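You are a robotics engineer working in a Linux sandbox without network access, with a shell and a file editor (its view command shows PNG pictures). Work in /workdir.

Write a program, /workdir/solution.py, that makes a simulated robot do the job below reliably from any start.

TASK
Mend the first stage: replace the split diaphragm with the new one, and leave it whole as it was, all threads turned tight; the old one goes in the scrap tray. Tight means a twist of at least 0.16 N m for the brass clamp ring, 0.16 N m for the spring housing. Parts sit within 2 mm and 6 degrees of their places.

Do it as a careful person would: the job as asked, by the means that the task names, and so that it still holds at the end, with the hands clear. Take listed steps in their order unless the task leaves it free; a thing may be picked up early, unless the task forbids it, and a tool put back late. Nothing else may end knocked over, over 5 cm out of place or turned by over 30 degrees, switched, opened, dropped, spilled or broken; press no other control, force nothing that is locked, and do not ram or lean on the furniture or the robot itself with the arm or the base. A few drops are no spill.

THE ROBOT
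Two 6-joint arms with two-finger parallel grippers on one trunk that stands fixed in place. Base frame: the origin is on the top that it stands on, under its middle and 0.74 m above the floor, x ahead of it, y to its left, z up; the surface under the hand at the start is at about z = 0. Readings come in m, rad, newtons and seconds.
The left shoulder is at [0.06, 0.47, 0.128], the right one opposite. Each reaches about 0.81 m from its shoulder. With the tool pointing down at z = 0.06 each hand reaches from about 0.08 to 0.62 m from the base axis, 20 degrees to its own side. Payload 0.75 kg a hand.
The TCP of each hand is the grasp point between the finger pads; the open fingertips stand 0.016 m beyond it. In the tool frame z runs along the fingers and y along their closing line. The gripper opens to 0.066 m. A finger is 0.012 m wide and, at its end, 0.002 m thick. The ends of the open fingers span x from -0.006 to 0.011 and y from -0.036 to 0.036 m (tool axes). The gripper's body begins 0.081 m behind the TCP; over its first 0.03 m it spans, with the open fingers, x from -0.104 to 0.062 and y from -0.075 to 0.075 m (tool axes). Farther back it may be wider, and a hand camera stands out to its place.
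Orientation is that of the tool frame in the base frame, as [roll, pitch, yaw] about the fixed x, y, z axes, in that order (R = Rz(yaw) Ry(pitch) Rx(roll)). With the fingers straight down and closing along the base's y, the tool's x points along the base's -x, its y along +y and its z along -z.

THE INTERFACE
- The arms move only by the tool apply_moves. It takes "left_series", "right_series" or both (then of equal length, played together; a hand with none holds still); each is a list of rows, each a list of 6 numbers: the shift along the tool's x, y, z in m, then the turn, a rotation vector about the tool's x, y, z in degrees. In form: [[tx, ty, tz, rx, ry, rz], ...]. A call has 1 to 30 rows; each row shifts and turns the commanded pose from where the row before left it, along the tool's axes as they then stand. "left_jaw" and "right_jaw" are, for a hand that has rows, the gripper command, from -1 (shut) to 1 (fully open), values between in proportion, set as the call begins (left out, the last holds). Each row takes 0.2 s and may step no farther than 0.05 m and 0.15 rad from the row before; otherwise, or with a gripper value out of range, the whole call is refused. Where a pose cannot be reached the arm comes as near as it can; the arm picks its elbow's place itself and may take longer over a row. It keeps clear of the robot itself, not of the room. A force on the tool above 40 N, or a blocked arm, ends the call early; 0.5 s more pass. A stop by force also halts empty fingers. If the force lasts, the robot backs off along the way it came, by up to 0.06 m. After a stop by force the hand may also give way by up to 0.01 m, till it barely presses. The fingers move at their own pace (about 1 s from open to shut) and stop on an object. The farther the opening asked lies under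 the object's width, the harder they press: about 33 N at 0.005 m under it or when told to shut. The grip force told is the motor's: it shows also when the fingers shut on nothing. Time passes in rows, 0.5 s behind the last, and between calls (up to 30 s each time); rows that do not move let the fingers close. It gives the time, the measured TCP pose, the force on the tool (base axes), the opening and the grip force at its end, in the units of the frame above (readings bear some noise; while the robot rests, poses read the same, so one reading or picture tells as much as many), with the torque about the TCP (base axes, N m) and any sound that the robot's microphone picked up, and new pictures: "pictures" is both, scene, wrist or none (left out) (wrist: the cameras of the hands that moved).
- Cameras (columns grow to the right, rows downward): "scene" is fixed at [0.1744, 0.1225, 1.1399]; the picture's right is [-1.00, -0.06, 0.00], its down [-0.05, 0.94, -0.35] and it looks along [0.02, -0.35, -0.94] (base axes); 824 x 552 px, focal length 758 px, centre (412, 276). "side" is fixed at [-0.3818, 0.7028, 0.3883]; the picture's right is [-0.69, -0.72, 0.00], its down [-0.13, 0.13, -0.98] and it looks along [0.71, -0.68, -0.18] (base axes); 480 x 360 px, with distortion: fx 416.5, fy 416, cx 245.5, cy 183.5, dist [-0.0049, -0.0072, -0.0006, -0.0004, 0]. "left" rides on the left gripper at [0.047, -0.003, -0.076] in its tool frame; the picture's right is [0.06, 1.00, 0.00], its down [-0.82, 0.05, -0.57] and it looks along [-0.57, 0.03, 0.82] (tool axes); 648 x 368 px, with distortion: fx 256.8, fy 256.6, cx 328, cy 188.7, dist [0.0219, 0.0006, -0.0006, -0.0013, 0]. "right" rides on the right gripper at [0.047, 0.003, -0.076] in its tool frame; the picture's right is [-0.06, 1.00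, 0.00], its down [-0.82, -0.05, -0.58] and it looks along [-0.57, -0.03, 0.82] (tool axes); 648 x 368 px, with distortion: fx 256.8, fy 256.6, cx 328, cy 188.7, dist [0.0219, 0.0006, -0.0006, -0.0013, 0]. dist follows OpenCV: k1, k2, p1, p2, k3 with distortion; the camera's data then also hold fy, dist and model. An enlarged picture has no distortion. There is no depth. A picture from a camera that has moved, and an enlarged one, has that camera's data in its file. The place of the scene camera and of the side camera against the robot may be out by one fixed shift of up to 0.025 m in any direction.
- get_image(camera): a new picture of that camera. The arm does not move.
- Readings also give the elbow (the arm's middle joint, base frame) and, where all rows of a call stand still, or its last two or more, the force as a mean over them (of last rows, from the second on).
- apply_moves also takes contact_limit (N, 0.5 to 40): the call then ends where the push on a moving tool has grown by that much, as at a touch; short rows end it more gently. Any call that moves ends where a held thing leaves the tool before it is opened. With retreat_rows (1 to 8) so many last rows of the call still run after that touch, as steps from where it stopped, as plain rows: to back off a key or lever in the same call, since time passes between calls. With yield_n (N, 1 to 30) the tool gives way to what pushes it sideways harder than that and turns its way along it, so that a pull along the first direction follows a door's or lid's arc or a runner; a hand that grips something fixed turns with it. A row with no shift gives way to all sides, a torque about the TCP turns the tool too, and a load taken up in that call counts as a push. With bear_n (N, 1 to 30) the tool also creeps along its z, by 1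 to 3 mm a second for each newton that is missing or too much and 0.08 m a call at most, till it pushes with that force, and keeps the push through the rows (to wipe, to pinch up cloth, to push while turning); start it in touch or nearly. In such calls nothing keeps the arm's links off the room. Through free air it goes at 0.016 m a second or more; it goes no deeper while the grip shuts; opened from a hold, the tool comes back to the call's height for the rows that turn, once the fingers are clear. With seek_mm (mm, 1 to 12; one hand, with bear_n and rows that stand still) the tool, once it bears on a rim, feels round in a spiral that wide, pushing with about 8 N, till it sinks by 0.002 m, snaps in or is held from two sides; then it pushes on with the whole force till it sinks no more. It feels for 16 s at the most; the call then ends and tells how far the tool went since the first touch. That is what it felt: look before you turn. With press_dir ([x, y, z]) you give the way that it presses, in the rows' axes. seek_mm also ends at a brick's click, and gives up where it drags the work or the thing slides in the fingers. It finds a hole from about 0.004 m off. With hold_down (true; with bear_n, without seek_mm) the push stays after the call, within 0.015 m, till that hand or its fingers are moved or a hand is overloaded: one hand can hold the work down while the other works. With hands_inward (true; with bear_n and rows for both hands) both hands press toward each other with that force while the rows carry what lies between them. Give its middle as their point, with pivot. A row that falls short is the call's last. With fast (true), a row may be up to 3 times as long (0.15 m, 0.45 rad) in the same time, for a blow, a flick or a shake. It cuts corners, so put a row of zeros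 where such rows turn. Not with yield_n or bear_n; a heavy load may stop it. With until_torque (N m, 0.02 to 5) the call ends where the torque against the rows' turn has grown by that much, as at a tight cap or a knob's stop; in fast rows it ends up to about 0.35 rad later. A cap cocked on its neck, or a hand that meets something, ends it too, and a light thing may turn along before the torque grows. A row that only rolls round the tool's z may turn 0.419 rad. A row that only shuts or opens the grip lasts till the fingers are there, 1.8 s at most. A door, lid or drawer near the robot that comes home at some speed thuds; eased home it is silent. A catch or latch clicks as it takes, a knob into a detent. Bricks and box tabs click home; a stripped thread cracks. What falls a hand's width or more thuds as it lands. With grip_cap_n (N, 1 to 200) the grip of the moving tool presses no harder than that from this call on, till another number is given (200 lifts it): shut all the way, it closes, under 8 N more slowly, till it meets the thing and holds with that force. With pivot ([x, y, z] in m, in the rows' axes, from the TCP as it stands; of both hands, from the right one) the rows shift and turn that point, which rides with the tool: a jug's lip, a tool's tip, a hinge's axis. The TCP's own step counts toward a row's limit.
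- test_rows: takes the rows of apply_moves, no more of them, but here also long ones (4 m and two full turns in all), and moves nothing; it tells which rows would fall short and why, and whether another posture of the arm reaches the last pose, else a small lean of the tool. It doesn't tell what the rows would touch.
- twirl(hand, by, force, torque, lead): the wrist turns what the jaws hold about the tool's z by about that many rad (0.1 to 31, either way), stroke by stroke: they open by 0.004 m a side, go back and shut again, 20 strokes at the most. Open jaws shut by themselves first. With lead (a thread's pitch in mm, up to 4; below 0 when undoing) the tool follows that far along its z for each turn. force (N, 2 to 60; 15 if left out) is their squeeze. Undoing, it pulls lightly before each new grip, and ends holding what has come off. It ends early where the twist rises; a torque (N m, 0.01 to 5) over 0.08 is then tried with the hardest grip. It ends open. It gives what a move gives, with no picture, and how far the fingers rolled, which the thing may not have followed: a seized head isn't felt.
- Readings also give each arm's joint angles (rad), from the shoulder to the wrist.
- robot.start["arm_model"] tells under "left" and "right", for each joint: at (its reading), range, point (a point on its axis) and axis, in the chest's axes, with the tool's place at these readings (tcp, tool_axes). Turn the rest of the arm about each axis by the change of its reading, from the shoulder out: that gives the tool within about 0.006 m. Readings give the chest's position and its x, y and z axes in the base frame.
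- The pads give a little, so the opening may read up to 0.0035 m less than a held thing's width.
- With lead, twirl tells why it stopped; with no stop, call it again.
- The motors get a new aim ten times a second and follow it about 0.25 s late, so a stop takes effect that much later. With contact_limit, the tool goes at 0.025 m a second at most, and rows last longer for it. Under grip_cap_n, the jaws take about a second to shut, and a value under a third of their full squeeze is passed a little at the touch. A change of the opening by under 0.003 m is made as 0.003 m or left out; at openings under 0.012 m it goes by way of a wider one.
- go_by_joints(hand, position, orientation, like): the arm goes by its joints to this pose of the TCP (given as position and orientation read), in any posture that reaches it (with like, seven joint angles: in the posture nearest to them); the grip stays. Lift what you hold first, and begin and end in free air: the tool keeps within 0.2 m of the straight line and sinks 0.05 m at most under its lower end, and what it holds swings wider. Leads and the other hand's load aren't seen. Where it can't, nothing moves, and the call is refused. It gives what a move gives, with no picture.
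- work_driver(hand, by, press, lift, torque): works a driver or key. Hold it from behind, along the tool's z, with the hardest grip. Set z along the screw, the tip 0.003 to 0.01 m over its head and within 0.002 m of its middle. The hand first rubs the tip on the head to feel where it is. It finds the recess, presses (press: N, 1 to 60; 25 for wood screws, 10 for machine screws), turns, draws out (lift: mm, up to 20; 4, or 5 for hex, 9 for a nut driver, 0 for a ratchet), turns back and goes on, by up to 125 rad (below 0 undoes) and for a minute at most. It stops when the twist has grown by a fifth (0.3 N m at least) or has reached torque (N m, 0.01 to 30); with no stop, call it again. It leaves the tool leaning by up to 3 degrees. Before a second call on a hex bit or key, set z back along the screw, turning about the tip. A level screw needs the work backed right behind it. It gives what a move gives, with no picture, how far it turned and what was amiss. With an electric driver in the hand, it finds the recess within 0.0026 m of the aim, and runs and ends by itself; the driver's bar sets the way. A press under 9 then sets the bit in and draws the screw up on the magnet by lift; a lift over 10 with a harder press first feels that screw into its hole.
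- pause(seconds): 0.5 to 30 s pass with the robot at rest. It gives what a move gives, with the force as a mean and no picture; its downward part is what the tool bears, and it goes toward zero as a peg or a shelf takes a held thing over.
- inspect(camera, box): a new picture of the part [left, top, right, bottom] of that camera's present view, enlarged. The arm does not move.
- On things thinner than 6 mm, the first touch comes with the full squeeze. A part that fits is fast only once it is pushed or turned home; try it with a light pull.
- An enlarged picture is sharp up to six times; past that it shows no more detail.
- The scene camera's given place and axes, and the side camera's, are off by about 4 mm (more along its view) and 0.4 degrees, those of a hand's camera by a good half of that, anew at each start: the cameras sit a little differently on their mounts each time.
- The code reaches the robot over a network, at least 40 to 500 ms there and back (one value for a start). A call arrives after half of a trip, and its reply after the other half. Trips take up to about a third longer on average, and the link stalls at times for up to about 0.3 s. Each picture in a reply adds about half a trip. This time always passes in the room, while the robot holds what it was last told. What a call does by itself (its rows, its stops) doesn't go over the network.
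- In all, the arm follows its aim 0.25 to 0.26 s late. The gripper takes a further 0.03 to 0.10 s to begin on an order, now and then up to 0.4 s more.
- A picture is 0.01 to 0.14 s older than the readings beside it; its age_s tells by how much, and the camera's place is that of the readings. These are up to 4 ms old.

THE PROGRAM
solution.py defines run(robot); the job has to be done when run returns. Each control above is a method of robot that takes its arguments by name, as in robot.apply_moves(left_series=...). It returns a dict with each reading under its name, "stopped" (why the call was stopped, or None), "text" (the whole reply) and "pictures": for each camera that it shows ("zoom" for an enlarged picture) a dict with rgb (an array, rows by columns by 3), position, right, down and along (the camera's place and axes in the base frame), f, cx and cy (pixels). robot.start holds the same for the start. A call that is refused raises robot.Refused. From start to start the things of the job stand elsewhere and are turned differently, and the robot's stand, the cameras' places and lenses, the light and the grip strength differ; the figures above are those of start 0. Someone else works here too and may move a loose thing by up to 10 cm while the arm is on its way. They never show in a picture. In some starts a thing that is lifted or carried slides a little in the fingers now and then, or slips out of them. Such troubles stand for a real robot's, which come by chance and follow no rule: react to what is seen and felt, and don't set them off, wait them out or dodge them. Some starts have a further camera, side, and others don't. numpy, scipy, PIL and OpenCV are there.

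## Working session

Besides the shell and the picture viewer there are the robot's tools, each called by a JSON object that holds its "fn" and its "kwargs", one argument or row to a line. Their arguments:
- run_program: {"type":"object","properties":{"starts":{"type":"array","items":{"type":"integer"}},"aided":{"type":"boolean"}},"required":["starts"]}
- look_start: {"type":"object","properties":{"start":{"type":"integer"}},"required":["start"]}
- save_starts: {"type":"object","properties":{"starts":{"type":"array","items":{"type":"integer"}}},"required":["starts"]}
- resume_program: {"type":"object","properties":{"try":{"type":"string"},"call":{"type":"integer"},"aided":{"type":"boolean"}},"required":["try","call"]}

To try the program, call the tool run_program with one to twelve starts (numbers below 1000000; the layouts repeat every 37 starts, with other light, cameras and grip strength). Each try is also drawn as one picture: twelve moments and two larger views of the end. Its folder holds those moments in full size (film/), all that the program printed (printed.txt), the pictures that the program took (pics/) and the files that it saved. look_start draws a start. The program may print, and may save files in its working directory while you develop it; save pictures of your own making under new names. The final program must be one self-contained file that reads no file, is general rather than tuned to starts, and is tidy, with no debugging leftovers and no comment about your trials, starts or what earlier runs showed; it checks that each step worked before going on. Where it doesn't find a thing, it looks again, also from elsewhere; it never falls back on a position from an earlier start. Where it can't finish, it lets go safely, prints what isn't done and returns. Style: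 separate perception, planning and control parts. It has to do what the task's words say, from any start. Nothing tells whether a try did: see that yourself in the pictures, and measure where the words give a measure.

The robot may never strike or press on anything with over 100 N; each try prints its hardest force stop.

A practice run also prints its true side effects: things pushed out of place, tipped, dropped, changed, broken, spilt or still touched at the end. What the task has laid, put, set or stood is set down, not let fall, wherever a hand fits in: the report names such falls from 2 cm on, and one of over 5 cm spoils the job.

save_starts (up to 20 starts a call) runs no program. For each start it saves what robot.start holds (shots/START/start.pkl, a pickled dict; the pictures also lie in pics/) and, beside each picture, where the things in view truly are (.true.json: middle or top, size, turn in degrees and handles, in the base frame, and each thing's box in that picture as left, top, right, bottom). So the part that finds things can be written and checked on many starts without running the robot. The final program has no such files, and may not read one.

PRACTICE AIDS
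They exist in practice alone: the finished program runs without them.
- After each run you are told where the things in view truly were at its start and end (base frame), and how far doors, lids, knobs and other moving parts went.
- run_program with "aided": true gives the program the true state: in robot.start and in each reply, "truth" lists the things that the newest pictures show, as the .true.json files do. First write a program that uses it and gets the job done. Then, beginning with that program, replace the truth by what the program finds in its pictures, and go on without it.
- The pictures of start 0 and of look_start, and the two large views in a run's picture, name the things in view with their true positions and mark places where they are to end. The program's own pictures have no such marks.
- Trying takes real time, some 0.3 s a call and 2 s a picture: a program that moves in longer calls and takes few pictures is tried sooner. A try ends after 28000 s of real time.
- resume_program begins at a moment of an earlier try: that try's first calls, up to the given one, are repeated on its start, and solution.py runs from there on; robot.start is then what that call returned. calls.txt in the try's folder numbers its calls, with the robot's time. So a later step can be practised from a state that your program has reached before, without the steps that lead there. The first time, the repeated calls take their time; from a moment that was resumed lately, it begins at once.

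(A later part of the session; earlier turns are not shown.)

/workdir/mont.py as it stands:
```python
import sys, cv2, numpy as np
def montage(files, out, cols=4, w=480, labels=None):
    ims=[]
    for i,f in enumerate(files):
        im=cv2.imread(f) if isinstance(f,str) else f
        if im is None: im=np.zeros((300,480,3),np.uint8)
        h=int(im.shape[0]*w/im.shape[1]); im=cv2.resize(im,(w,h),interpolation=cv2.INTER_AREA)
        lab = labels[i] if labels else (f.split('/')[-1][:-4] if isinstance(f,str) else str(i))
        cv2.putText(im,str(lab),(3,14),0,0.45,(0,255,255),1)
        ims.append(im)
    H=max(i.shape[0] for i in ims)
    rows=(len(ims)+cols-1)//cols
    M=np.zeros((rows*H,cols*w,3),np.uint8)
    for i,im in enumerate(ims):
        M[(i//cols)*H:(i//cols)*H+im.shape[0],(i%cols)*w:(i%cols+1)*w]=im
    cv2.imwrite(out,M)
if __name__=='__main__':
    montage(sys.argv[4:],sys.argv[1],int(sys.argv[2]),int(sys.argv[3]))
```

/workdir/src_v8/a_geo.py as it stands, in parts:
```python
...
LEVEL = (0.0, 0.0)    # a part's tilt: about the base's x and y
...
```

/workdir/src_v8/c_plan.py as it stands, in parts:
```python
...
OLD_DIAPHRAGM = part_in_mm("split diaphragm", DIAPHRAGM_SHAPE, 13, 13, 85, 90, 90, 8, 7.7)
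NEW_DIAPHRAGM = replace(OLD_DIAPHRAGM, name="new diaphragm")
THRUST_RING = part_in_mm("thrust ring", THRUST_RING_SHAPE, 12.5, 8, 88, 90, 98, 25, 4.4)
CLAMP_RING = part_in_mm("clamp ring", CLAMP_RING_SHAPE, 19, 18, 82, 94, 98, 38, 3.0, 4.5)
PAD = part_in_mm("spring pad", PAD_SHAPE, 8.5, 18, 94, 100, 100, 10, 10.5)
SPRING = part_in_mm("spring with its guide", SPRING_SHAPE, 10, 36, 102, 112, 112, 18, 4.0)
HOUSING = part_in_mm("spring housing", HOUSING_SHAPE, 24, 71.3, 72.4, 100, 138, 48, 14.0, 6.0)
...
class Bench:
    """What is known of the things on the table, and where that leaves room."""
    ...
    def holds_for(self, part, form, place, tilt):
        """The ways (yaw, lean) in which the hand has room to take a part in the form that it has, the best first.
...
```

{"fn": "run_program", "kwargs": {
  "starts": [20,21,22,23,24,25,26,27,28,29],
  "aided": false
}}

```text
start 20: the program ran to its end; ended at 687 s after 459 calls; force stops 0; side effects: none; picture: runs/050_start20/film.png
truly, at the start (base frame, m): first stage body middle [0.266, -0.332, 0.045], turned -94.0 degrees; new diaphragm middle [0.28, -0.52, 0.023], turned -85.0 degrees; spring housing middle [0.266, -0.332, 0.108], turned -94.0 degrees; reducer scrap top [0.318, -0.132, 0.004], turned -68.0 degrees; first stage leaflet middle [0.505, -0.344, 0.133], turned -91.0 degrees; new part board middle [0.276, -0.52, 0.009], turned -85.0 degrees; orange towel middle [0.247, 0.31, 0.019], its own corners [[0.218, 0.262, 0.003], [0.162, 0.346, 0.003], [0.197, 0.359, 0.04], [0.371, 0.226, 0.003]], 36% lying open; scrap tray middle [0.318, -0.132, 0.011], turned -68.0 degrees
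truly, at the end (base frame, m): first stage body middle [0.265, -0.332, 0.045], turned -94.0 degrees; new diaphragm middle [0.265, -0.332, 0.091], turned 38.0 degrees; spring housing middle [0.265, -0.332, 0.108], turned 143.0 degrees; split diaphragm middle [0.308, -0.131, 0.01], turned -38.0 degrees; reducer scrap top [0.318, -0.131, 0.004], turned -68.0 degrees; first stage leaflet middle [0.505, -0.344, 0.133], turned -91.0 degrees; new part board middle [0.275, -0.52, 0.009], turned -85.0 degrees; scrap tray middle [0.318, -0.131, 0.011], turned -68.0 degrees; orange towel middle [0.247, 0.31, 0.019], its own corners [[0.218, 0.262, 0.003], [0.162, 0.346, 0.003], [0.197, 0.359, 0.04], [0.371, 0.226, 0.003]], 36% lying open
The clamp ring is tight, at a twist of 0.44 N m.
The spring housing is tight, at a twist of 0.45 N m.
The first stage is mended.

start 21: the program ran to its end; ended at 680 s after 466 calls; force stops 0; side effects: none; picture: runs/050_start21/film.png
truly, at the start (base frame, m): first stage body middle [0.288, -0.326, 0.045], turned -87.0 degrees; new diaphragm middle [0.251, -0.477, 0.023], turned -107.0 degrees; spring housing middle [0.288, -0.326, 0.108], turned -87.0 degrees; reducer scrap top [0.303, -0.151, 0.004], turned -73.0 degrees; first stage leaflet middle [0.51, -0.311, 0.133], turned -92.0 degrees; new part board middle [0.248, -0.475, 0.009], turned -107.0 degrees; orange towel middle [0.247, 0.31, 0.019], its own corners [[0.218, 0.262, 0.003], [0.162, 0.346, 0.003], [0.197, 0.359, 0.04], [0.371, 0.226, 0.003]], 36% lying open; scrap tray middle [0.303, -0.151, 0.011], turned -73.0 degrees
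truly, at the end (base frame, m): first stage body middle [0.288, -0.326, 0.045], turned -87.0 degrees; new diaphragm middle [0.288, -0.325, 0.091], turned -72.0 degrees; spring housing middle [0.288, -0.326, 0.108], turned 152.0 degrees; split diaphragm middle [0.295, -0.151, 0.01], turned -28.0 degrees; reducer scrap top [0.303, -0.151, 0.004], turned -73.0 degrees; first stage leaflet middle [0.51, -0.311, 0.133], turned -92.0 degrees; new part board middle [0.247, -0.476, 0.009], turned -107.0 degrees; scrap tray middle [0.303, -0.151, 0.011], turned -73.0 degrees; orange towel middle [0.247, 0.31, 0.019], its own corners [[0.218, 0.262, 0.003], [0.162, 0.346, 0.003], [0.197, 0.359, 0.04], [0.371, 0.226, 0.003]], 36% lying open
The clamp ring is tight, at a twist of 0.50 N m.
The spring housing is tight, at a twist of 0.46 N m.
The first stage is mended.

start 22: the program ran to its end; ended at 727 s after 490 calls; force stops 0; side effects: none; picture: runs/050_start22/film.png
truly, at the start (base frame, m): first stage body middle [0.273, -0.301, 0.045], turned -87.0 degrees; new diaphragm middle [0.256, -0.533, 0.023], turned -110.0 degrees; spring housing middle [0.273, -0.301, 0.108], turned -87.0 degrees; reducer scrap top [0.302, -0.13, 0.004], turned -84.0 degrees; first stage leaflet middle [0.491, -0.289, 0.133], turned -89.0 degrees; orange towel middle [0.247, 0.31, 0.019], its own corners [[0.218, 0.262, 0.003], [0.162, 0.346, 0.003], [0.197, 0.359, 0.04], [0.371, 0.226, 0.003]], 36% lying open; new part board middle [0.252, -0.532, 0.009], turned -110.0 degrees; scrap tray middle [0.302, -0.13, 0.011], turned -84.0 degrees
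truly, at the end (base frame, m): first stage body middle [0.273, -0.301, 0.045], turned -87.0 degrees; spring housing middle [0.273, -0.301, 0.108], turned 148.0 degrees; split diaphragm middle [0.29, -0.128, 0.01], turned -35.0 degrees; reducer scrap top [0.302, -0.129, 0.004], turned -84.0 degrees; first stage leaflet middle [0.491, -0.289, 0.133], turned -89.0 degrees; scrap tray middle [0.302, -0.129, 0.011], turned -84.0 degrees; new part board middle [0.252, -0.532, 0.009], turned -110.0 degrees; orange towel middle [0.247, 0.31, 0.019], its own corners [[0.218, 0.262, 0.003], [0.162, 0.346, 0.003], [0.197, 0.359, 0.04], [0.371, 0.226, 0.003]], 36% lying open
The clamp ring is tight, at a twist of 0.35 N m.
The spring housing is tight, at a twist of 0.54 N m.
The first stage is mended.

start 23: the program ran to its end; ended at 639 s after 474 calls; force stops 0; side effects: none; picture: runs/050_start23/film.png
truly, at the start (base frame, m): first stage body middle [0.284, -0.305, 0.045], turned -91.0 degrees; new diaphragm middle [0.289, -0.534, 0.023], turned -93.0 degrees; spring housing middle [0.284, -0.305, 0.108], turned -91.0 degrees; reducer scrap top [0.314, -0.135, 0.004], turned -65.0 degrees; first stage leaflet middle [0.511, -0.377, 0.133], turned -85.0 degrees; orange towel middle [0.248, 0.31, 0.019], its own corners [[0.218, 0.262, 0.003], [0.162, 0.346, 0.003], [0.197, 0.359, 0.04], [0.371, 0.225, 0.003]], 36% lying open; new part board middle [0.285, -0.534, 0.009], turned -93.0 degrees; scrap tray middle [0.314, -0.135, 0.011], turned -65.0 degrees
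truly, at the end (base frame, m): first stage body middle [0.281, -0.303, 0.045], turned -89.0 degrees; new diaphragm middle [0.282, -0.303, 0.091], turned 33.0 degrees; spring housing middle [0.281, -0.303, 0.108], turned 148.0 degrees; split diaphragm middle [0.306, -0.137, 0.01], turned -35.0 degrees; reducer scrap top [0.314, -0.135, 0.004], turned -65.0 degrees; first stage leaflet middle [0.511, -0.377, 0.133], turned -85.0 degrees; scrap tray middle [0.314, -0.135, 0.011], turned -65.0 degrees; new part board middle [0.284, -0.534, 0.009], turned -93.0 degrees; orange towel middle [0.248, 0.31, 0.019], its own corners [[0.218, 0.262, 0.003], [0.162, 0.346, 0.003], [0.197, 0.359, 0.04], [0.371, 0.225, 0.003]], 36% lying open
The clamp ring is tight, at a twist of 0.42 N m.
The spring housing is tight, at a twist of 0.58 N m.
The first stage is mended.

start 24: the program ran to its end; ended at 678 s after 494 calls; force stops 0; side effects: none; picture: runs/050_start24/film.png
truly, at the start (base frame, m): first stage body middle [0.266, -0.303, 0.045], turned -76.0 degrees; new diaphragm middle [0.276, -0.52, 0.023], turned -89.0 degrees; spring housing middle [0.266, -0.303, 0.108], turned -76.0 degrees; reducer scrap top [0.306, -0.129, 0.004], turned -92.0 degrees; first stage leaflet middle [0.496, -0.338, 0.133], turned -89.0 degrees; orange towel middle [0.247, 0.31, 0.019], its own corners [[0.218, 0.262, 0.003], [0.162, 0.346, 0.003], [0.197, 0.359, 0.04], [0.371, 0.226, 0.003]], 36% lying open; new part board middle [0.272, -0.521, 0.009], turned -89.0 degrees; scrap tray middle [0.306, -0.129, 0.011], turned -92.0 degrees
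truly, at the end (base frame, m): first stage body middle [0.262, -0.302, 0.045], turned -73.0 degrees; new diaphragm middle [0.262, -0.302, 0.091], turned 42.0 degrees; spring housing middle [0.262, -0.302, 0.108], turned 170.0 degrees; split diaphragm middle [0.292, -0.125, 0.01], turned -25.0 degrees; reducer scrap top [0.306, -0.128, 0.004], turned -92.0 degrees; first stage leaflet middle [0.496, -0.338, 0.133], turned -89.0 degrees; scrap tray middle [0.306, -0.128, 0.011], turned -92.0 degrees; new part board middle [0.272, -0.521, 0.009], turned -89.0 degrees; orange towel middle [0.247, 0.31, 0.019], its own corners [[0.218, 0.262, 0.003], [0.162, 0.346, 0.003], [0.197, 0.359, 0.04], [0.371, 0.226, 0.003]], 36% lying open
The clamp ring is tight, at a twist of 0.44 N m.
The spring housing is tight, at a twist of 0.36 N m.
The first stage is mended.

start 25: the program ran to its end; ended at 733 s after 466 calls; force stops 0; side effects: none; picture: runs/050_start25/film.png
truly, at the start (base frame, m): first stage body middle [0.282, -0.327, 0.045], turned -82.0 degrees; new diaphragm middle [0.308, -0.533, 0.023], turned -107.0 degrees; spring housing middle [0.282, -0.327, 0.108], turned -82.0 degrees; reducer scrap top [0.301, -0.142, 0.004], turned -74.0 degrees; first stage leaflet middle [0.509, -0.343, 0.133], turned -101.0 degrees; orange towel middle [0.247, 0.31, 0.019], its own corners [[0.218, 0.262, 0.003], [0.162, 0.346, 0.003], [0.197, 0.359, 0.04], [0.371, 0.226, 0.003]], 36% lying open; new part board middle [0.304, -0.532, 0.009], turned -107.0 degrees; scrap tray middle [0.301, -0.142, 0.011], turned -74.0 degrees
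truly, at the end (base frame, m): first stage body middle [0.28, -0.327, 0.045], turned -81.0 degrees; new diaphragm middle [0.28, -0.327, 0.091], turned 14.0 degrees; spring housing middle [0.28, -0.327, 0.108], turned 158.0 degrees; split diaphragm middle [0.29, -0.141, 0.01], turned -25.0 degrees; reducer scrap top [0.301, -0.141, 0.004], turned -74.0 degrees; first stage leaflet middle [0.509, -0.343, 0.133], turned -101.0 degrees; scrap tray middle [0.301, -0.141, 0.011], turned -74.0 degrees; new part board middle [0.303, -0.532, 0.009], turned -107.0 degrees; orange towel middle [0.247, 0.31, 0.019], its own corners [[0.218, 0.262, 0.003], [0.162, 0.346, 0.003], [0.197, 0.359, 0.04], [0.371, 0.226, 0.003]], 36% lying open
The clamp ring is tight, at a twist of 0.41 N m.
The spring housing is tight, at a twist of 0.67 N m.
The first stage is mended.

start 26: the program ran to its end; ended at 692 s after 518 calls; force stops 0; side effects: none; picture: runs/050_start26/film.png
truly, at the start (base frame, m): first stage body middle [0.266, -0.308, 0.045], turned -87.0 degrees; new diaphragm middle [0.28, -0.468, 0.023], turned -103.0 degrees; spring housing middle [0.266, -0.308, 0.108], turned -87.0 degrees; reducer scrap top [0.303, -0.133, 0.004], turned -118.0 degrees; first stage leaflet middle [0.502, -0.356, 0.133], turned -90.0 degrees; new part board middle [0.276, -0.468, 0.009], turned -103.0 degrees; orange towel middle [0.248, 0.31, 0.019], its own corners [[0.218, 0.262, 0.003], [0.162, 0.346, 0.003], [0.197, 0.359, 0.04], [0.371, 0.225, 0.003]], 36% lying open; scrap tray middle [0.303, -0.133, 0.011], turned -118.0 degrees
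truly, at the end (base frame, m): first stage body middle [0.265, -0.307, 0.045], turned -86.0 degrees; new diaphragm middle [0.265, -0.308, 0.091], turned 25.0 degrees; spring housing middle [0.265, -0.307, 0.108], turned 149.0 degrees; split diaphragm middle [0.29, -0.131, 0.01], turned -34.0 degrees; reducer scrap top [0.304, -0.132, 0.004], turned -118.0 degrees; first stage leaflet middle [0.502, -0.356, 0.133], turned -90.0 degrees; new part board middle [0.276, -0.468, 0.009], turned -103.0 degrees; scrap tray middle [0.304, -0.132, 0.011], turned -118.0 degrees; orange towel middle [0.248, 0.31, 0.019], its own corners [[0.218, 0.262, 0.003], [0.162, 0.346, 0.003], [0.197, 0.359, 0.04], [0.371, 0.225, 0.003]], 36% lying open
The clamp ring is tight, at a twist of 0.36 N m.
The spring housing is tight, at a twist of 0.45 N m.
The first stage is mended.

start 27: the program ran to its end; ended at 1777 s after 1250 calls; force stops 0; side effects: none; picture: runs/050_start27/film.png
truly, at the start (base frame, m): first stage body middle [0.267, -0.33, 0.045], turned -97.0 degrees; new diaphragm middle [0.275, -0.491, 0.023], turned -123.0 degrees; spring housing middle [0.267, -0.33, 0.108], turned -97.0 degrees; reducer scrap top [0.303, -0.131, 0.004], turned -84.0 degrees; first stage leaflet middle [0.509, -0.264, 0.133], turned -96.0 degrees; orange towel middle [0.247, 0.31, 0.019], its own corners [[0.218, 0.262, 0.003], [0.162, 0.346, 0.003], [0.197, 0.359, 0.04], [0.371, 0.226, 0.003]], 36% lying open; new part board middle [0.272, -0.489, 0.009], turned -123.0 degrees; scrap tray middle [0.303, -0.131, 0.011], turned -84.0 degrees
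truly, at the end (base frame, m): first stage body middle [0.267, -0.33, 0.045], turned -97.0 degrees; new diaphragm middle [0.267, -0.33, 0.091], turned 1.0 degrees; white thrust ring middle [0.267, -0.33, 0.092], turned -94.0 degrees; black spring pad middle [0.192, -0.159, 0.009], turned -64.0 degrees; main spring middle [0.121, -0.259, 0.014], turned -57.0 degrees; red spring guide middle [0.121, -0.259, 0.03], turned -57.0 degrees; brass clamp ring middle [0.154, -0.023, 0.009], turned -150.0 degrees; spring housing middle [0.243, -0.039, 0.036], turned -165.0 degrees; split diaphragm middle [0.29, -0.131, 0.01], turned -41.0 degrees; reducer scrap top [0.303, -0.131, 0.004], turned -84.0 degrees; first stage leaflet middle [0.509, -0.264, 0.133], turned -96.0 degrees; new part board middle [0.271, -0.489, 0.009], turned -123.0 degrees; scrap tray middle [0.303, -0.131, 0.011], turned -84.0 degrees; orange towel middle [0.247, 0.31, 0.019], its own corners [[0.218, 0.262, 0.003], [0.162, 0.346, 0.003], [0.197, 0.359, 0.04], [0.371, 0.226, 0.003]], 36% lying open
Trying to fit the clamp ring: it is nowhere to be found within reach.
Trying to fit the clamp ring: it is nowhere to be found within reach.
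Trying to fit the clamp ring: it is nowhere to be found within reach.
Trying to fit the clamp ring: it is nowhere to be found within reach.
Trying to fit the clamp ring: it is nowhere to be found within reach.
Trying to fit the clamp ring: it is nowhere to be found within reach.
Not done: fit the clamp ring; fit the spring pad; fit the spring with its guide; fit the spring housing.

start 28: the program ran to its end; ended at 777 s after 555 calls; force stops 0; side effects: none; picture: runs/050_start28/film.png
truly, at the start (base frame, m): first stage body middle [0.271, -0.309, 0.045], turned -85.0 degrees; new diaphragm middle [0.286, -0.525, 0.023], turned -54.0 degrees; spring housing middle [0.271, -0.309, 0.108], turned -85.0 degrees; reducer scrap top [0.303, -0.132, 0.004], turned -99.0 degrees; orange towel middle [0.247, 0.31, 0.019], its own corners [[0.218, 0.262, 0.003], [0.162, 0.346, 0.003], [0.197, 0.359, 0.04], [0.371, 0.226, 0.003]], 36% lying open; first stage leaflet middle [0.499, -0.362, 0.133], turned -82.0 degrees; scrap tray middle [0.303, -0.132, 0.011], turned -99.0 degrees; new part board middle [0.283, -0.528, 0.009], turned -54.0 degrees
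truly, at the end (base frame, m): first stage body middle [0.271, -0.309, 0.045], turned -85.0 degrees; new diaphragm middle [0.271, -0.308, 0.091], turned 73.0 degrees; spring housing middle [0.271, -0.309, 0.108], turned 148.0 degrees; split diaphragm middle [0.289, -0.13, 0.01], turned -32.0 degrees; reducer scrap top [0.304, -0.132, 0.004], turned -99.0 degrees; first stage leaflet middle [0.499, -0.362, 0.133], turned -82.0 degrees; scrap tray middle [0.304, -0.132, 0.011], turned -99.0 degrees; new part board middle [0.283, -0.528, 0.009], turned -54.0 degrees; orange towel middle [0.247, 0.31, 0.019], its own corners [[0.218, 0.262, 0.003], [0.162, 0.346, 0.003], [0.197, 0.359, 0.04], [0.371, 0.226, 0.003]], 36% lying open
The clamp ring is tight, at a twist of 0.42 N m.
Trying to fit the spring pad: it first had to be stood where the upright hand can take it.
The spring housing is tight, at a twist of 0.60 N m.
The first stage is mended.

start 29: the program ran to its end; ended at 721 s after 475 calls; force stops 0; side effects: none; picture: runs/050_start29/film.png
truly, at the start (base frame, m): first stage body middle [0.292, -0.325, 0.045], turned -83.0 degrees; new diaphragm middle [0.288, -0.52, 0.023], turned -77.0 degrees; spring housing middle [0.292, -0.325, 0.108], turned -83.0 degrees; reducer scrap top [0.304, -0.097, 0.004], turned -94.0 degrees; first stage leaflet middle [0.488, -0.311, 0.133], turned -85.0 degrees; orange towel middle [0.247, 0.31, 0.019], its own corners [[0.218, 0.262, 0.003], [0.162, 0.346, 0.003], [0.197, 0.359, 0.04], [0.371, 0.226, 0.003]], 36% lying open; new part board middle [0.284, -0.52, 0.009], turned -77.0 degrees; scrap tray middle [0.304, -0.097, 0.011], turned -94.0 degrees
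truly, at the end (base frame, m): first stage body middle [0.291, -0.325, 0.045], turned -83.0 degrees; new diaphragm middle [0.291, -0.325, 0.091], turned 44.0 degrees; spring housing middle [0.291, -0.325, 0.108], turned 151.0 degrees; split diaphragm middle [0.294, -0.099, 0.01], turned -24.0 degrees; reducer scrap top [0.304, -0.097, 0.004], turned -94.0 degrees; first stage leaflet middle [0.488, -0.311, 0.133], turned -85.0 degrees; new part board middle [0.284, -0.52, 0.009], turned -77.0 degrees; scrap tray middle [0.304, -0.097, 0.011], turned -94.0 degrees; orange towel middle [0.247, 0.31, 0.019], its own corners [[0.218, 0.262, 0.003], [0.162, 0.346, 0.003], [0.197, 0.359, 0.04], [0.371, 0.226, 0.003]], 36% lying open
The clamp ring is tight, at a twist of 0.46 N m.
The spring housing is tight, at a twist of 0.42 N m.
The first stage is mended.
```

View /workdir/runs/050_start27/film.png

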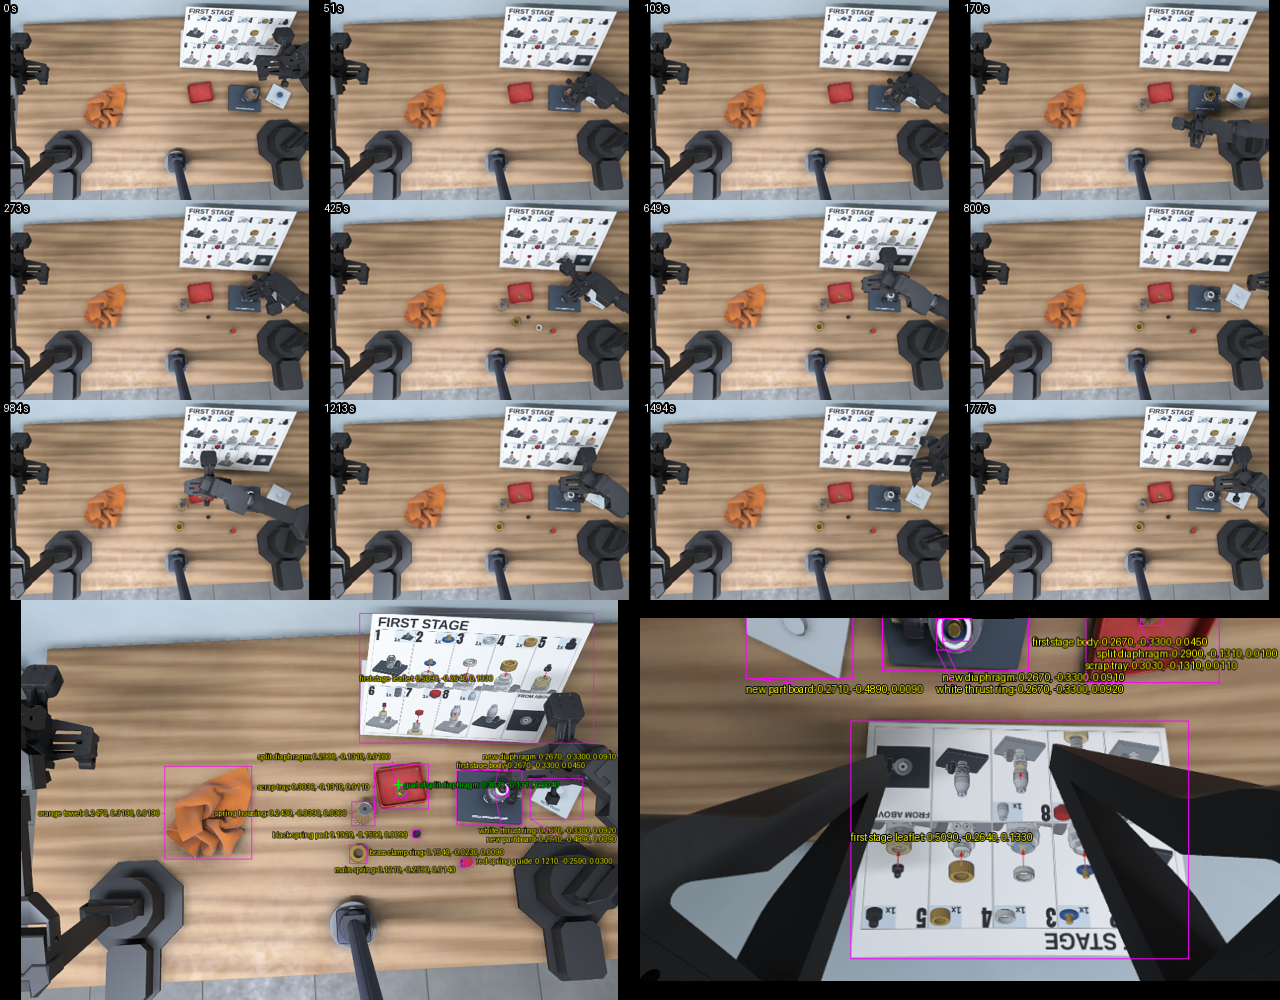

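```bash
cd /workdir; ls runs/050_start27/film; ls runs/050_start27/pics | wc -l; awk '{print $1,$2,$4}' runs/050_start27/calls.txt | sed -n '255,420p' | awk '{printf "%s:%s:%s ", $1,$2,substr($3,1,4)}'
```

```text
00_0s.png
01_51s.png
02_103s.png
03_170s.png
04_273s.png
05_425s.png
06_649s.png
07_800s.png
08_984s.png
09_1213s.png
10_1494s.png
11_1777s.png
1586
255:439.9:appl 256:441.4:appl 257:443.2:appl 258:444.8:appl 259:446.4:appl 260:448.3:appl 261:450.1:appl 262:453.1:appl 263:453.5:insp 264:454.2:insp 265:457.8:appl 266:459.5:appl 267:460.9:appl 268:462.3:appl 269:463.6:appl 270:465.0:appl 271:466.6:appl 272:467.8:appl 273:469.2:appl 274:470.8:appl 275:472.7:appl 276:473.2:insp 277:473.9:insp 278:474.9:test 279:476.5:appl 280:480.7:appl 281:481.1:insp 282:483.4:appl 283:486.6:appl 284:487.0:get_ 285:489.8:appl 286:490.2:insp 287:492.0:insp 288:492.8:insp 289:493.6:insp 290:495.8:appl 291:496.2:insp 292:497.9:insp 293:498.6:insp 294:499.4:insp 295:502.4:appl 296:502.9:insp 297:504.8:insp 298:505.6:insp 299:506.4:insp 300:509.1:appl 301:509.5:insp 302:511.1:insp 303:511.9:insp 304:512.7:insp 305:514.9:appl 306:515.4:insp 307:517.0:insp 308:517.8:insp 309:518.6:insp 310:521.6:appl 311:522.1:insp 312:524.0:insp 313:524.7:insp 314:525.5:insp 315:527.6:appl 316:528.1:insp 317:530.0:insp 318:530.8:insp 319:531.6:insp 320:534.7:appl 321:535.2:insp 322:536.7:insp 323:537.5:insp 324:538.3:insp 325:541.2:appl 326:541.6:insp 327:543.5:insp 328:544.3:insp 329:545.1:insp 330:548.0:appl 331:548.4:insp 332:549.7:insp 333:550.5:insp 334:551.3:insp 335:553.0:appl 336:553.4:insp 337:556.9:appl 338:557.3:insp 339:558.7:insp 340:559.5:insp 341:560.2:insp 342:563.7:appl 343:564.2:insp 344:565.8:insp 345:566.6:insp 346:567.4:insp 347:569.5:appl 348:569.9:insp 349:571.6:insp 350:572.5:insp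 351:573.3:insp 352:576.2:appl 353:576.6:insp 354:578.7:insp 355:579.5:insp 356:580.4:insp 357:582.9:appl 358:583.4:insp 359:584.9:insp 360:585.6:insp 361:586.5:insp 362:590.0:appl 363:590.5:insp 364:592.4:insp 365:593.2:insp 366:594.0:insp 367:596.3:appl 368:596.7:insp 369:598.7:insp 370:599.5:insp 371:600.3:insp 372:603.3:appl 373:603.8:insp 374:605.5:insp 375:606.3:insp 376:607.2:insp 377:609.9:appl 378:610.4:insp 379:612.1:insp 380:612.9:insp 381:613.7:insp 382:615.9:appl 383:616.3:insp 384:618.2:insp 385:619.0:insp 386:622.0:appl 387:622.5:insp 388:624.3:insp 389:625.1:insp 390:625.9:insp 391:628.0:appl 392:628.5:insp 393:630.5:insp 394:631.3:insp 395:632.1:insp 396:635.3:appl 397:635.7:insp 398:637.2:insp 399:638.0:insp 400:638.8:insp 401:641.8:appl 402:642.2:insp 403:644.2:insp 404:645.0:insp 405:645.8:insp 406:648.7:appl 407:649.2:insp 408:650.5:insp 409:651.4:insp 410:652.2:insp 411:653.9:appl 412:654.4:insp 413:657.8:appl 414:658.2:insp 415:659.7:insp 416:660.5:insp 417:661.3:insp 418:664.9:appl 419:665.3:insp 420:667.1:insp 
```

```bash
cd /workdir && ls runs/050_start27/pics | sed -n '1,400p' | grep png | sed -n '75,110p' | tr '\n' ' '; grep -c test runs/050_start27/calls.txt; grep test runs/050_start27/calls.txt | awk '{printf "%s ", $1}'
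```

```text
1068_zoom.png 1070_zoom.png 1071_zoom.png 1072_zoom.png 1073_zoom.png 1075_zoom.png 1076_zoom.png 1077_zoom.png 1078_zoom.png 1080_zoom.png 1081_zoom.png 1082_zoom.png 1083_zoom.png 1085_zoom.png 1086_zoom.png 1087_zoom.png 1088_zoom.png 1090_zoom.png 1091_zoom.png 1092_zoom.png 1093_zoom.png 1095_zoom.png 1096_zoom.png 1097_zoom.png 1099_zoom.png 1100_zoom.png 1101_zoom.png 1103_zoom.png 1105_zoom.png 1106_zoom.png 1107_zoom.png 1108_zoom.png 1110_zoom.png 1111_zoom.png 1112_zoom.png 1114_zoom.png 13
15 16 17 18 19 220 251 278 440 600 763 927 1089 
```

```bash
cd /workdir/runs/050_start27/pics && python3 /workdir/mont.py /tmp/m1.png 3 520 281_zoom.png 284_right.png 286_zoom.png 287_zoom.png 288_zoom.png 289_zoom.png 291_zoom.png 292_zoom.png 293_zoom.png 294_zoom.png 296_zoom.png 301_zoom.png
```

```text
[ WARN:0@0.008] global loadsave.cpp:275 findDecoder imread_('281_zoom.png'): can't open/read file: check file path/integrity
[ WARN:0@0.009] global loadsave.cpp:275 findDecoder imread_('284_right.png'): can't open/read file: check file path/integrity
[ WARN:0@0.009] global loadsave.cpp:275 findDecoder imread_('286_zoom.png'): can't open/read file: check file path/integrity
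[ WARN:0@0.010] global loadsave.cpp:275 findDecoder imread_('287_zoom.png'): can't open/read file: check file path/integrity
[ WARN:0@0.010] global loadsave.cpp:275 findDecoder imread_('288_zoom.png'): can't open/read file: check file path/integrity
[ WARN:0@0.018] global loadsave.cpp:275 findDecoder imread_('291_zoom.png'): can't open/read file: check file path/integrity
[ WARN:0@0.018] global loadsave.cpp:275 findDecoder imread_('292_zoom.png'): can't open/read file: check file path/integrity
[ WARN:0@0.019] global loadsave.cpp:275 findDecoder imread_('293_zoom.png'): can't open/read file: check file path/integrity
[ WARN:0@0.027] global loadsave.cpp:275 findDecoder imread_('296_zoom.png'): can't open/read file: check file path/integrity
[ WARN:0@0.027] global loadsave.cpp:275 findDecoder imread_('301_zoom.png'): can't open/read file: check file path/integrity
```

View /tmp/m1.png

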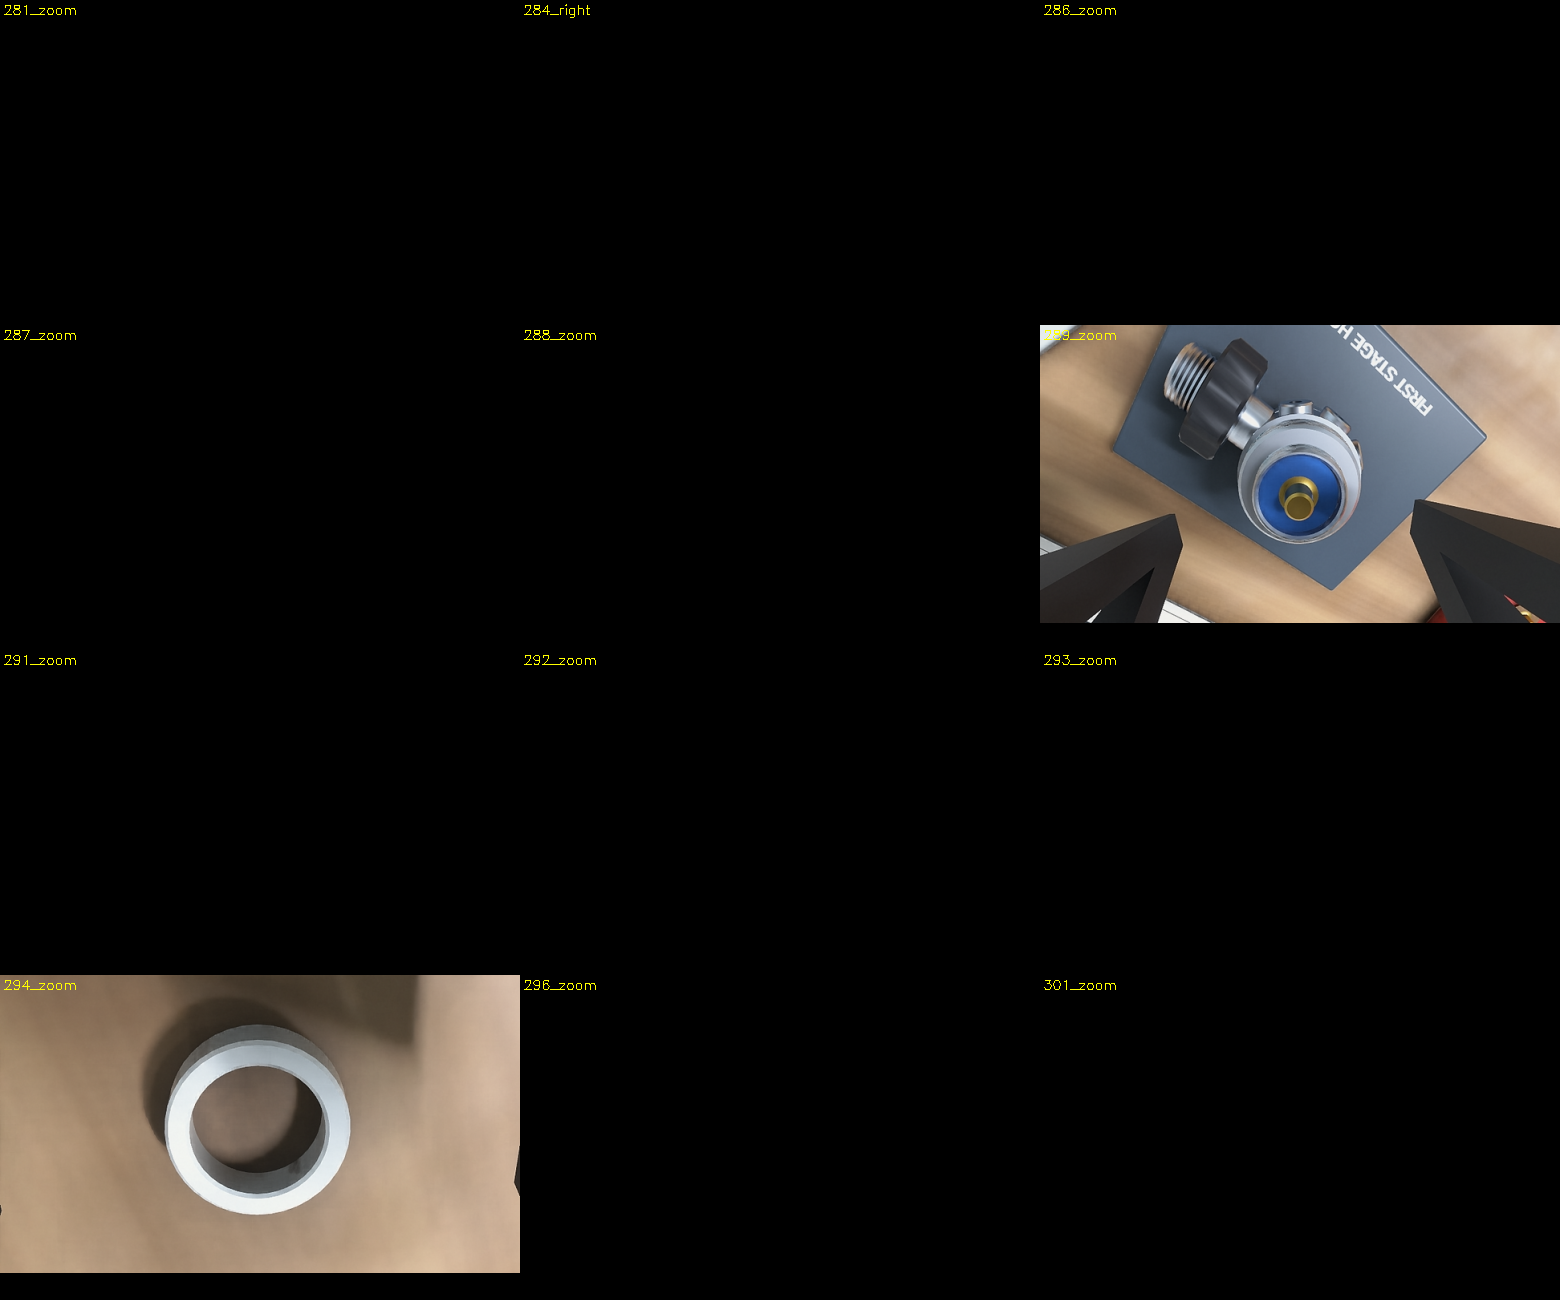

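```bash
cd /workdir/runs/050_start27/pics && ls *.png | sort -n | awk -F_ '$1>=300 && $1<=360' | tr '\n' ' '; F=$(ls *.png | sort -n | awk -F_ '$1>=318 && $1<=345' | head -12); python3 /workdir/mont.py /tmp/m1.png 4 390 $F
```

```text
304_zoom.png 305_zoom.png 318_zoom.png 319_zoom.png 323_zoom.png 326_right.png 328_zoom.png 329_zoom.png 330_zoom.png 331_zoom.png 333_zoom.png 334_zoom.png 336_zoom.png 337_zoom.png 339_zoom.png 340_zoom.png 341_zoom.png 342_zoom.png 344_zoom.png 345_zoom.png 346_zoom.png 347_zoom.png 349_zoom.png 350_zoom.png 351_zoom.png 352_zoom.png 354_zoom.png 355_zoom.png 356_zoom.png 358_zoom.png 360_zoom.png 
```

View /tmp/m1.png

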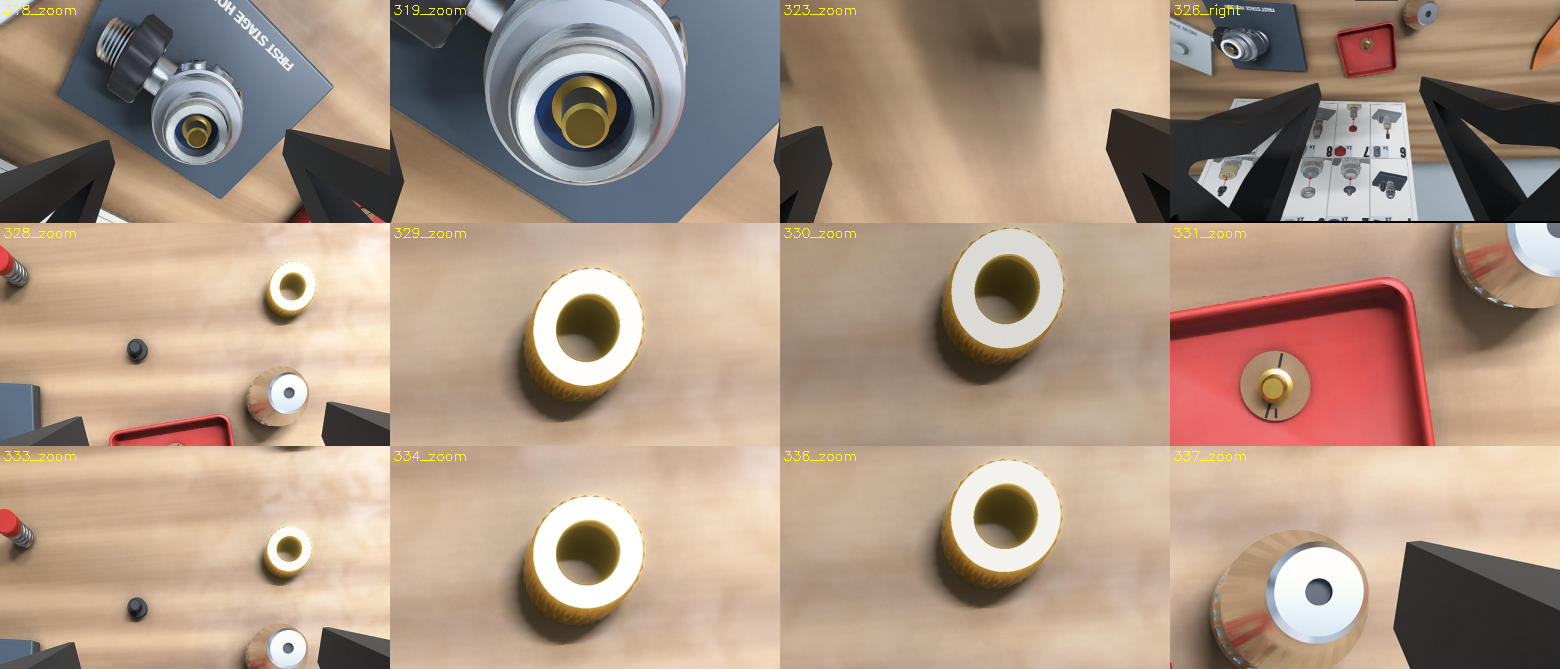

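```bash
cd /workdir && cat off.py | head -40; cat > t29.py <<'E'
from off import *
import json
b=Bench(np.array([0.06,-0.47,0.1]))
b.holder=np.array([0.267,-0.33,np.radians(-97)]); b.tray=np.array([0.303,-0.131,np.radians(-84)])
b.stack=[NEW_DIAPHRAGM,THRUST_RING]
b.places={HOUSING:np.array([0.243,-0.039,0]),PAD:np.array([0.192,-0.159,0]),SPRING:np.array([0.121,-0.259,0]),OLD_DIAPHRAGM:np.array([.29,-.131,.004])}
for p in ([0.154,-0.023,0],[0.164,-0.023,0],[0.144,-0.023,0]):
    hs=list(b.holds_for(CLAMP_RING,CLAMP_RING,np.array(p),LEVEL))
    print(p,len(hs),[(round(y,2),l[0]) for y,l in hs][:30])
E
python3 t29.py; cat runs/050_start27/pics/329_zoom.json
```

```text
# offline helpers on top of src
import pickle,sys,glob,time
exec(''.join(open(f).read() for f in sorted(glob.glob('/workdir/src/[a-e]_*.py'))))
np.set_printoptions(precision=3, suppress=True, linewidth=170)
from mont import montage
def load(run):
    L=pickle.load(open(f'/workdir/runs/{run}/log.pkl','rb'))
    if 'right' in L[0][2]['pictures']: L[0][2]['pictures']['right']['rgb']=np.zeros((368,648,3),np.uint8)
    return L
def pic(run,L,i):
    P=L[i][2]['pictures']; name=list(P)[0]; d=dict(P[name]); d['rgb']=cv2.imread(f'/workdir/runs/{run}/c{i:03d}_{name}.png')[:,:,::-1]; return d
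def seedq(L,i):
    while 'right_joint angles' not in L[i][2]: i-=1
    return np.array(L[i][2]['right_joint angles'])[Chain.MOVING]
def wid(L,i):
    while 'right_gripper_width' not in L[i][2]: i-=1
    return L[i][2]['right_gripper_width']
def getview(run,L,i,rig): return View(pic(run,L,i),rig,seedq(L,i),wid(L,i))
def draw(im,uv,col=(0,255,0),s=1,r=12):
    for u in np.asarray(uv).reshape(-1,2):
        if np.all(np.abs(u)<5000): cv2.circle(im,(int((u[0]+.5)*s*16-8),int((u[1]+.5)*s*16-8)),r,col,-1,cv2.LINE_AA,4)
def bgr(v,s=1):
    im=np.clip(v.rgb[:,:,::-1],0,255).astype(np.uint8).copy()
    return cv2.resize(im,None,fx=s,fy=s,interpolation=cv2.INTER_CUBIC) if s!=1 else im
def hit(v,uv,z):
    n=(np.asarray(uv,float)-v.centre)/v.focal
    if v.distortion is not None: n=cv2.undistortPoints(n.reshape(-1,1,2),np.eye(3),np.array(v.distortion,float)).reshape(n.shape)
    d=np.concatenate([n,np.ones(n.shape[:-1]+(1,))],-1)@v.axes.T
    return v.position+d*((z-v.position[2])/d[...,2:3])
def truth(r): return {t['name']:t for t in r.get('truth',[])}
def rig_of(L):
    ch=Chain(L[0][2]); return Rig(ch,L[0][2])
def view_at(run,L,i,rig):
    rig.errors=L[i][2]['rig'].copy(); return getview(run,L,i,rig)
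[0.154, -0.023, 0] 0 []
[0.164, -0.023, 0] 7 [(np.float64(-0.16), 0.0), (np.float64(0.14), 0.0), (np.float64(-0.16), 0.0), (np.float64(-0.46), 0.0), (np.float64(0.44), 0.25), (np.float64(0.14), 0.25), (np.float64(-0.46), 0.25)]
[0.144, -0.023, 0] 0 []
{"position": [0.2605, -0.0966, 0.3488], "right": [0.0678, 0.9973, -0.0274], "down": [0.9797, -0.0614, 0.191], "along": [0.1888, -0.0398, -0.9813], "f": 1474.4, "cx": -48.1, "cy": 991.0, "age_s": 0.03}
```

```bash
cd /workdir && cat moved.py; python3 moved.py 02 03 048 049 2>&1 | cut -c1-220 | tail -40; ls runs | cut -c1-3 | uniq | tr '\n' ' '
```

```text
from off import *
# things that moved while not held
for d in sorted(sum([glob.glob(f'runs/{a}*') for a in sys.argv[1:]],[])):
    try: L=pickle.load(open(d+'/log.pkl','rb'))
    except Exception: continue
    last={}; out=[]
    for i,(n,k,r) in enumerate(L):
        for t in r.get('truth',[]) or []:
            if 'foot_top_z' not in t: continue
            o=last.get(t['name']); last[t['name']]=(i,t)
            if o and o[1]['foot_top_z'][0]<0.02 and t['foot_top_z'][0]<0.02 and abs(t['foot_top_z'][0]-o[1]['foot_top_z'][0])<0.003 and norm(np.array(o[1]['centre'])-t['centre'])>0.008 and 'towel' not in t['name']:
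                out.append(f"{t['name'][:14]} #{o[0]}-{i} {np.round(np.array(o[1]['centre'][:2])*1e3)}->{np.round(np.array(t['centre'][:2])*1e3)} by {r.get('by')}")
    print(d[5:],len(L),'; '.join(out))
035_start8 624 scrap tray #147-148 [ 308. -132.]->[ 312. -149.] by topple.set_jaws; spring housing #148-149 [266. -32.]->[153.  33.] by topple.lift; spring housing #186-187 [264. -28.]->[265. -17.] by put_away.let_go.set
035_start9 611 
036_start37 498 
036_start49 492 
036_start74 479 
036_start75 488 
036_start86 494 
036_start87 510 
036_start88 456 
036_start89 493 
036_start90 477 
036_start91 533 white thrust r #183-251 [ 132. -210.]->[ 191. -234.] by search.look_round.look
036_start92 492 brass clamp ri #243-244 [ 203. -158.]->[ 141. -144.] by hover.go_over.travel
036_start93 471 
038_start77 481 
038_start78 529 
048_start111 488 
048_start112 531 spring housing #79-80 [ 229. -109.]->[ 233. -132.] by pick.swing_upright.lift
048_start113 488 
048_start114 479 
048_start115 484 
048_start116 510 
048_start117 499 
048_start118 495 
048_start119 482 
048_start120 481 brass clamp ri #156-271 [ 203. -125.]->[ 145. -104.] by locate.sight.look
048_start121 469 
048_start122 582 spring housing #286-287 [203. -46.]->[164.  13.] by hover.go_over.travel
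049_start123 477 
049_start124 491 
049_start125 481 
049_start126 515 
049_start127 507 
049_start128 487 
049_start129 467 
049_start130 484 
049_start148 484 
049_start149 473 
049_start150 460 
049_start151 488 
001 003 004 005 006 007 008 009 010 011 012 013 014 015 016 017 018 019 020 021 022 023 024 025 026 027 028 029 030 031 032 033 034 035 036 037 038 039 040 041 042 043 044 045 046 047 048 049 050 
```

```bash
cd /workdir && python3 moved.py 02 030 036 048 049 2>&1 | awk 'NF>2' | grep -v "^02[4679]" | cut -c1-200; grep -n "fit the spring housing" -B60 runs/048_start122/out.txt | grep -E "hover|test|fit |grip.travel" | cut -c1-200
```

```text
030_start49 639 black spring p #114-356 [ 170. -156.]->[ 117. -182.] by search.look_round.look
036_start91 533 white thrust r #183-251 [ 132. -210.]->[ 191. -234.] by search.look_round.look
036_start92 492 brass clamp ri #243-244 [ 203. -158.]->[ 141. -144.] by hover.go_over.travel
048_start112 531 spring housing #79-80 [ 229. -109.]->[ 233. -132.] by pick.swing_upright.lift
048_start120 481 brass clamp ri #156-271 [ 203. -125.]->[ 145. -104.] by locate.sight.look
048_start122 582 spring housing #286-287 [203. -46.]->[164.  13.] by hover.go_over.travel
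411-#407 hover.go_over.travel t=546 tips=[ 270.8 -339.   162.2] tilt=[ 0.1 -0.1] j6=-0.03 F=[-5, -5, -4] Tz=-0.01 w=65.9 
412-#408 hover.go_over.travel t=550 tips=[206.4 -53.1  77.2] tilt=[-1.1 -0.2] j6=-0.00 F=[1, 2, 4] Tz=-0.03 w=65.9 
413-  #409 fit pick.locate.sight spring housi d=[ 5.4  7.5 -0.5] at [215.9 -43.8  -0.5] tilt=[-0.  -0.2] share=0.08 | spring [164, 13, 0] y163 t0 ; first [265, -334, 0] y-99 t0
420-  #415 fit locate.search.sight spring housi d=[-0.1 -0.5 -0. ] at [172.4   8.3  -0. ] tilt=[-0.   0.2] share=0.87 | spring [164, 13, 0] y163 t0 ; first [265, -334, 0] y-99 t0
421-  #416 fit locate.search.sight spring housi d=[-5.7  5.8  0.1] at [190.8 -19.5   0.1] tilt=[0.1 0.1] share=0.24 | spring [164, 13, 0] y163 t0 ; first [265, -334, 0] y-99 t0
422-  #417 fit locate.search.sight spring housi d=[-5.4  6.6  0.1] at [279.1 -76.6   4.1] tilt=[ 0.2 -0.1] share=0.17 | spring [164, 13, 0] y163 t0 ; first [265, -334, 0] y-99 t0
423-#422 hover.go_over.travel t=564 tips=[171.7   6.   79.8] tilt=[14.1  1.3] j6=-0.39 F=[1, 2, 5] Tz=0.05 w=65.9 
424-  #423 fit pick.locate.sight spring housi d=[-0.7 -0.1  0.6] at [171.8   8.1   0.6] tilt=[0.2 0. ] share=0.94 | spring [164, 13, 0] y163 t0 ; first [265, -334, 0] y-99 t0
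425-#424 pick.grip.travel t=565 tips=[172.3   9.6  20.6] tilt=[14.2  0.7] j6=-0.40 F=[0, 3, 4] Tz=0.08 w=61.8 
470:Trying to fit the spring housing: it first had to be stood where the upright hand can take it.
```

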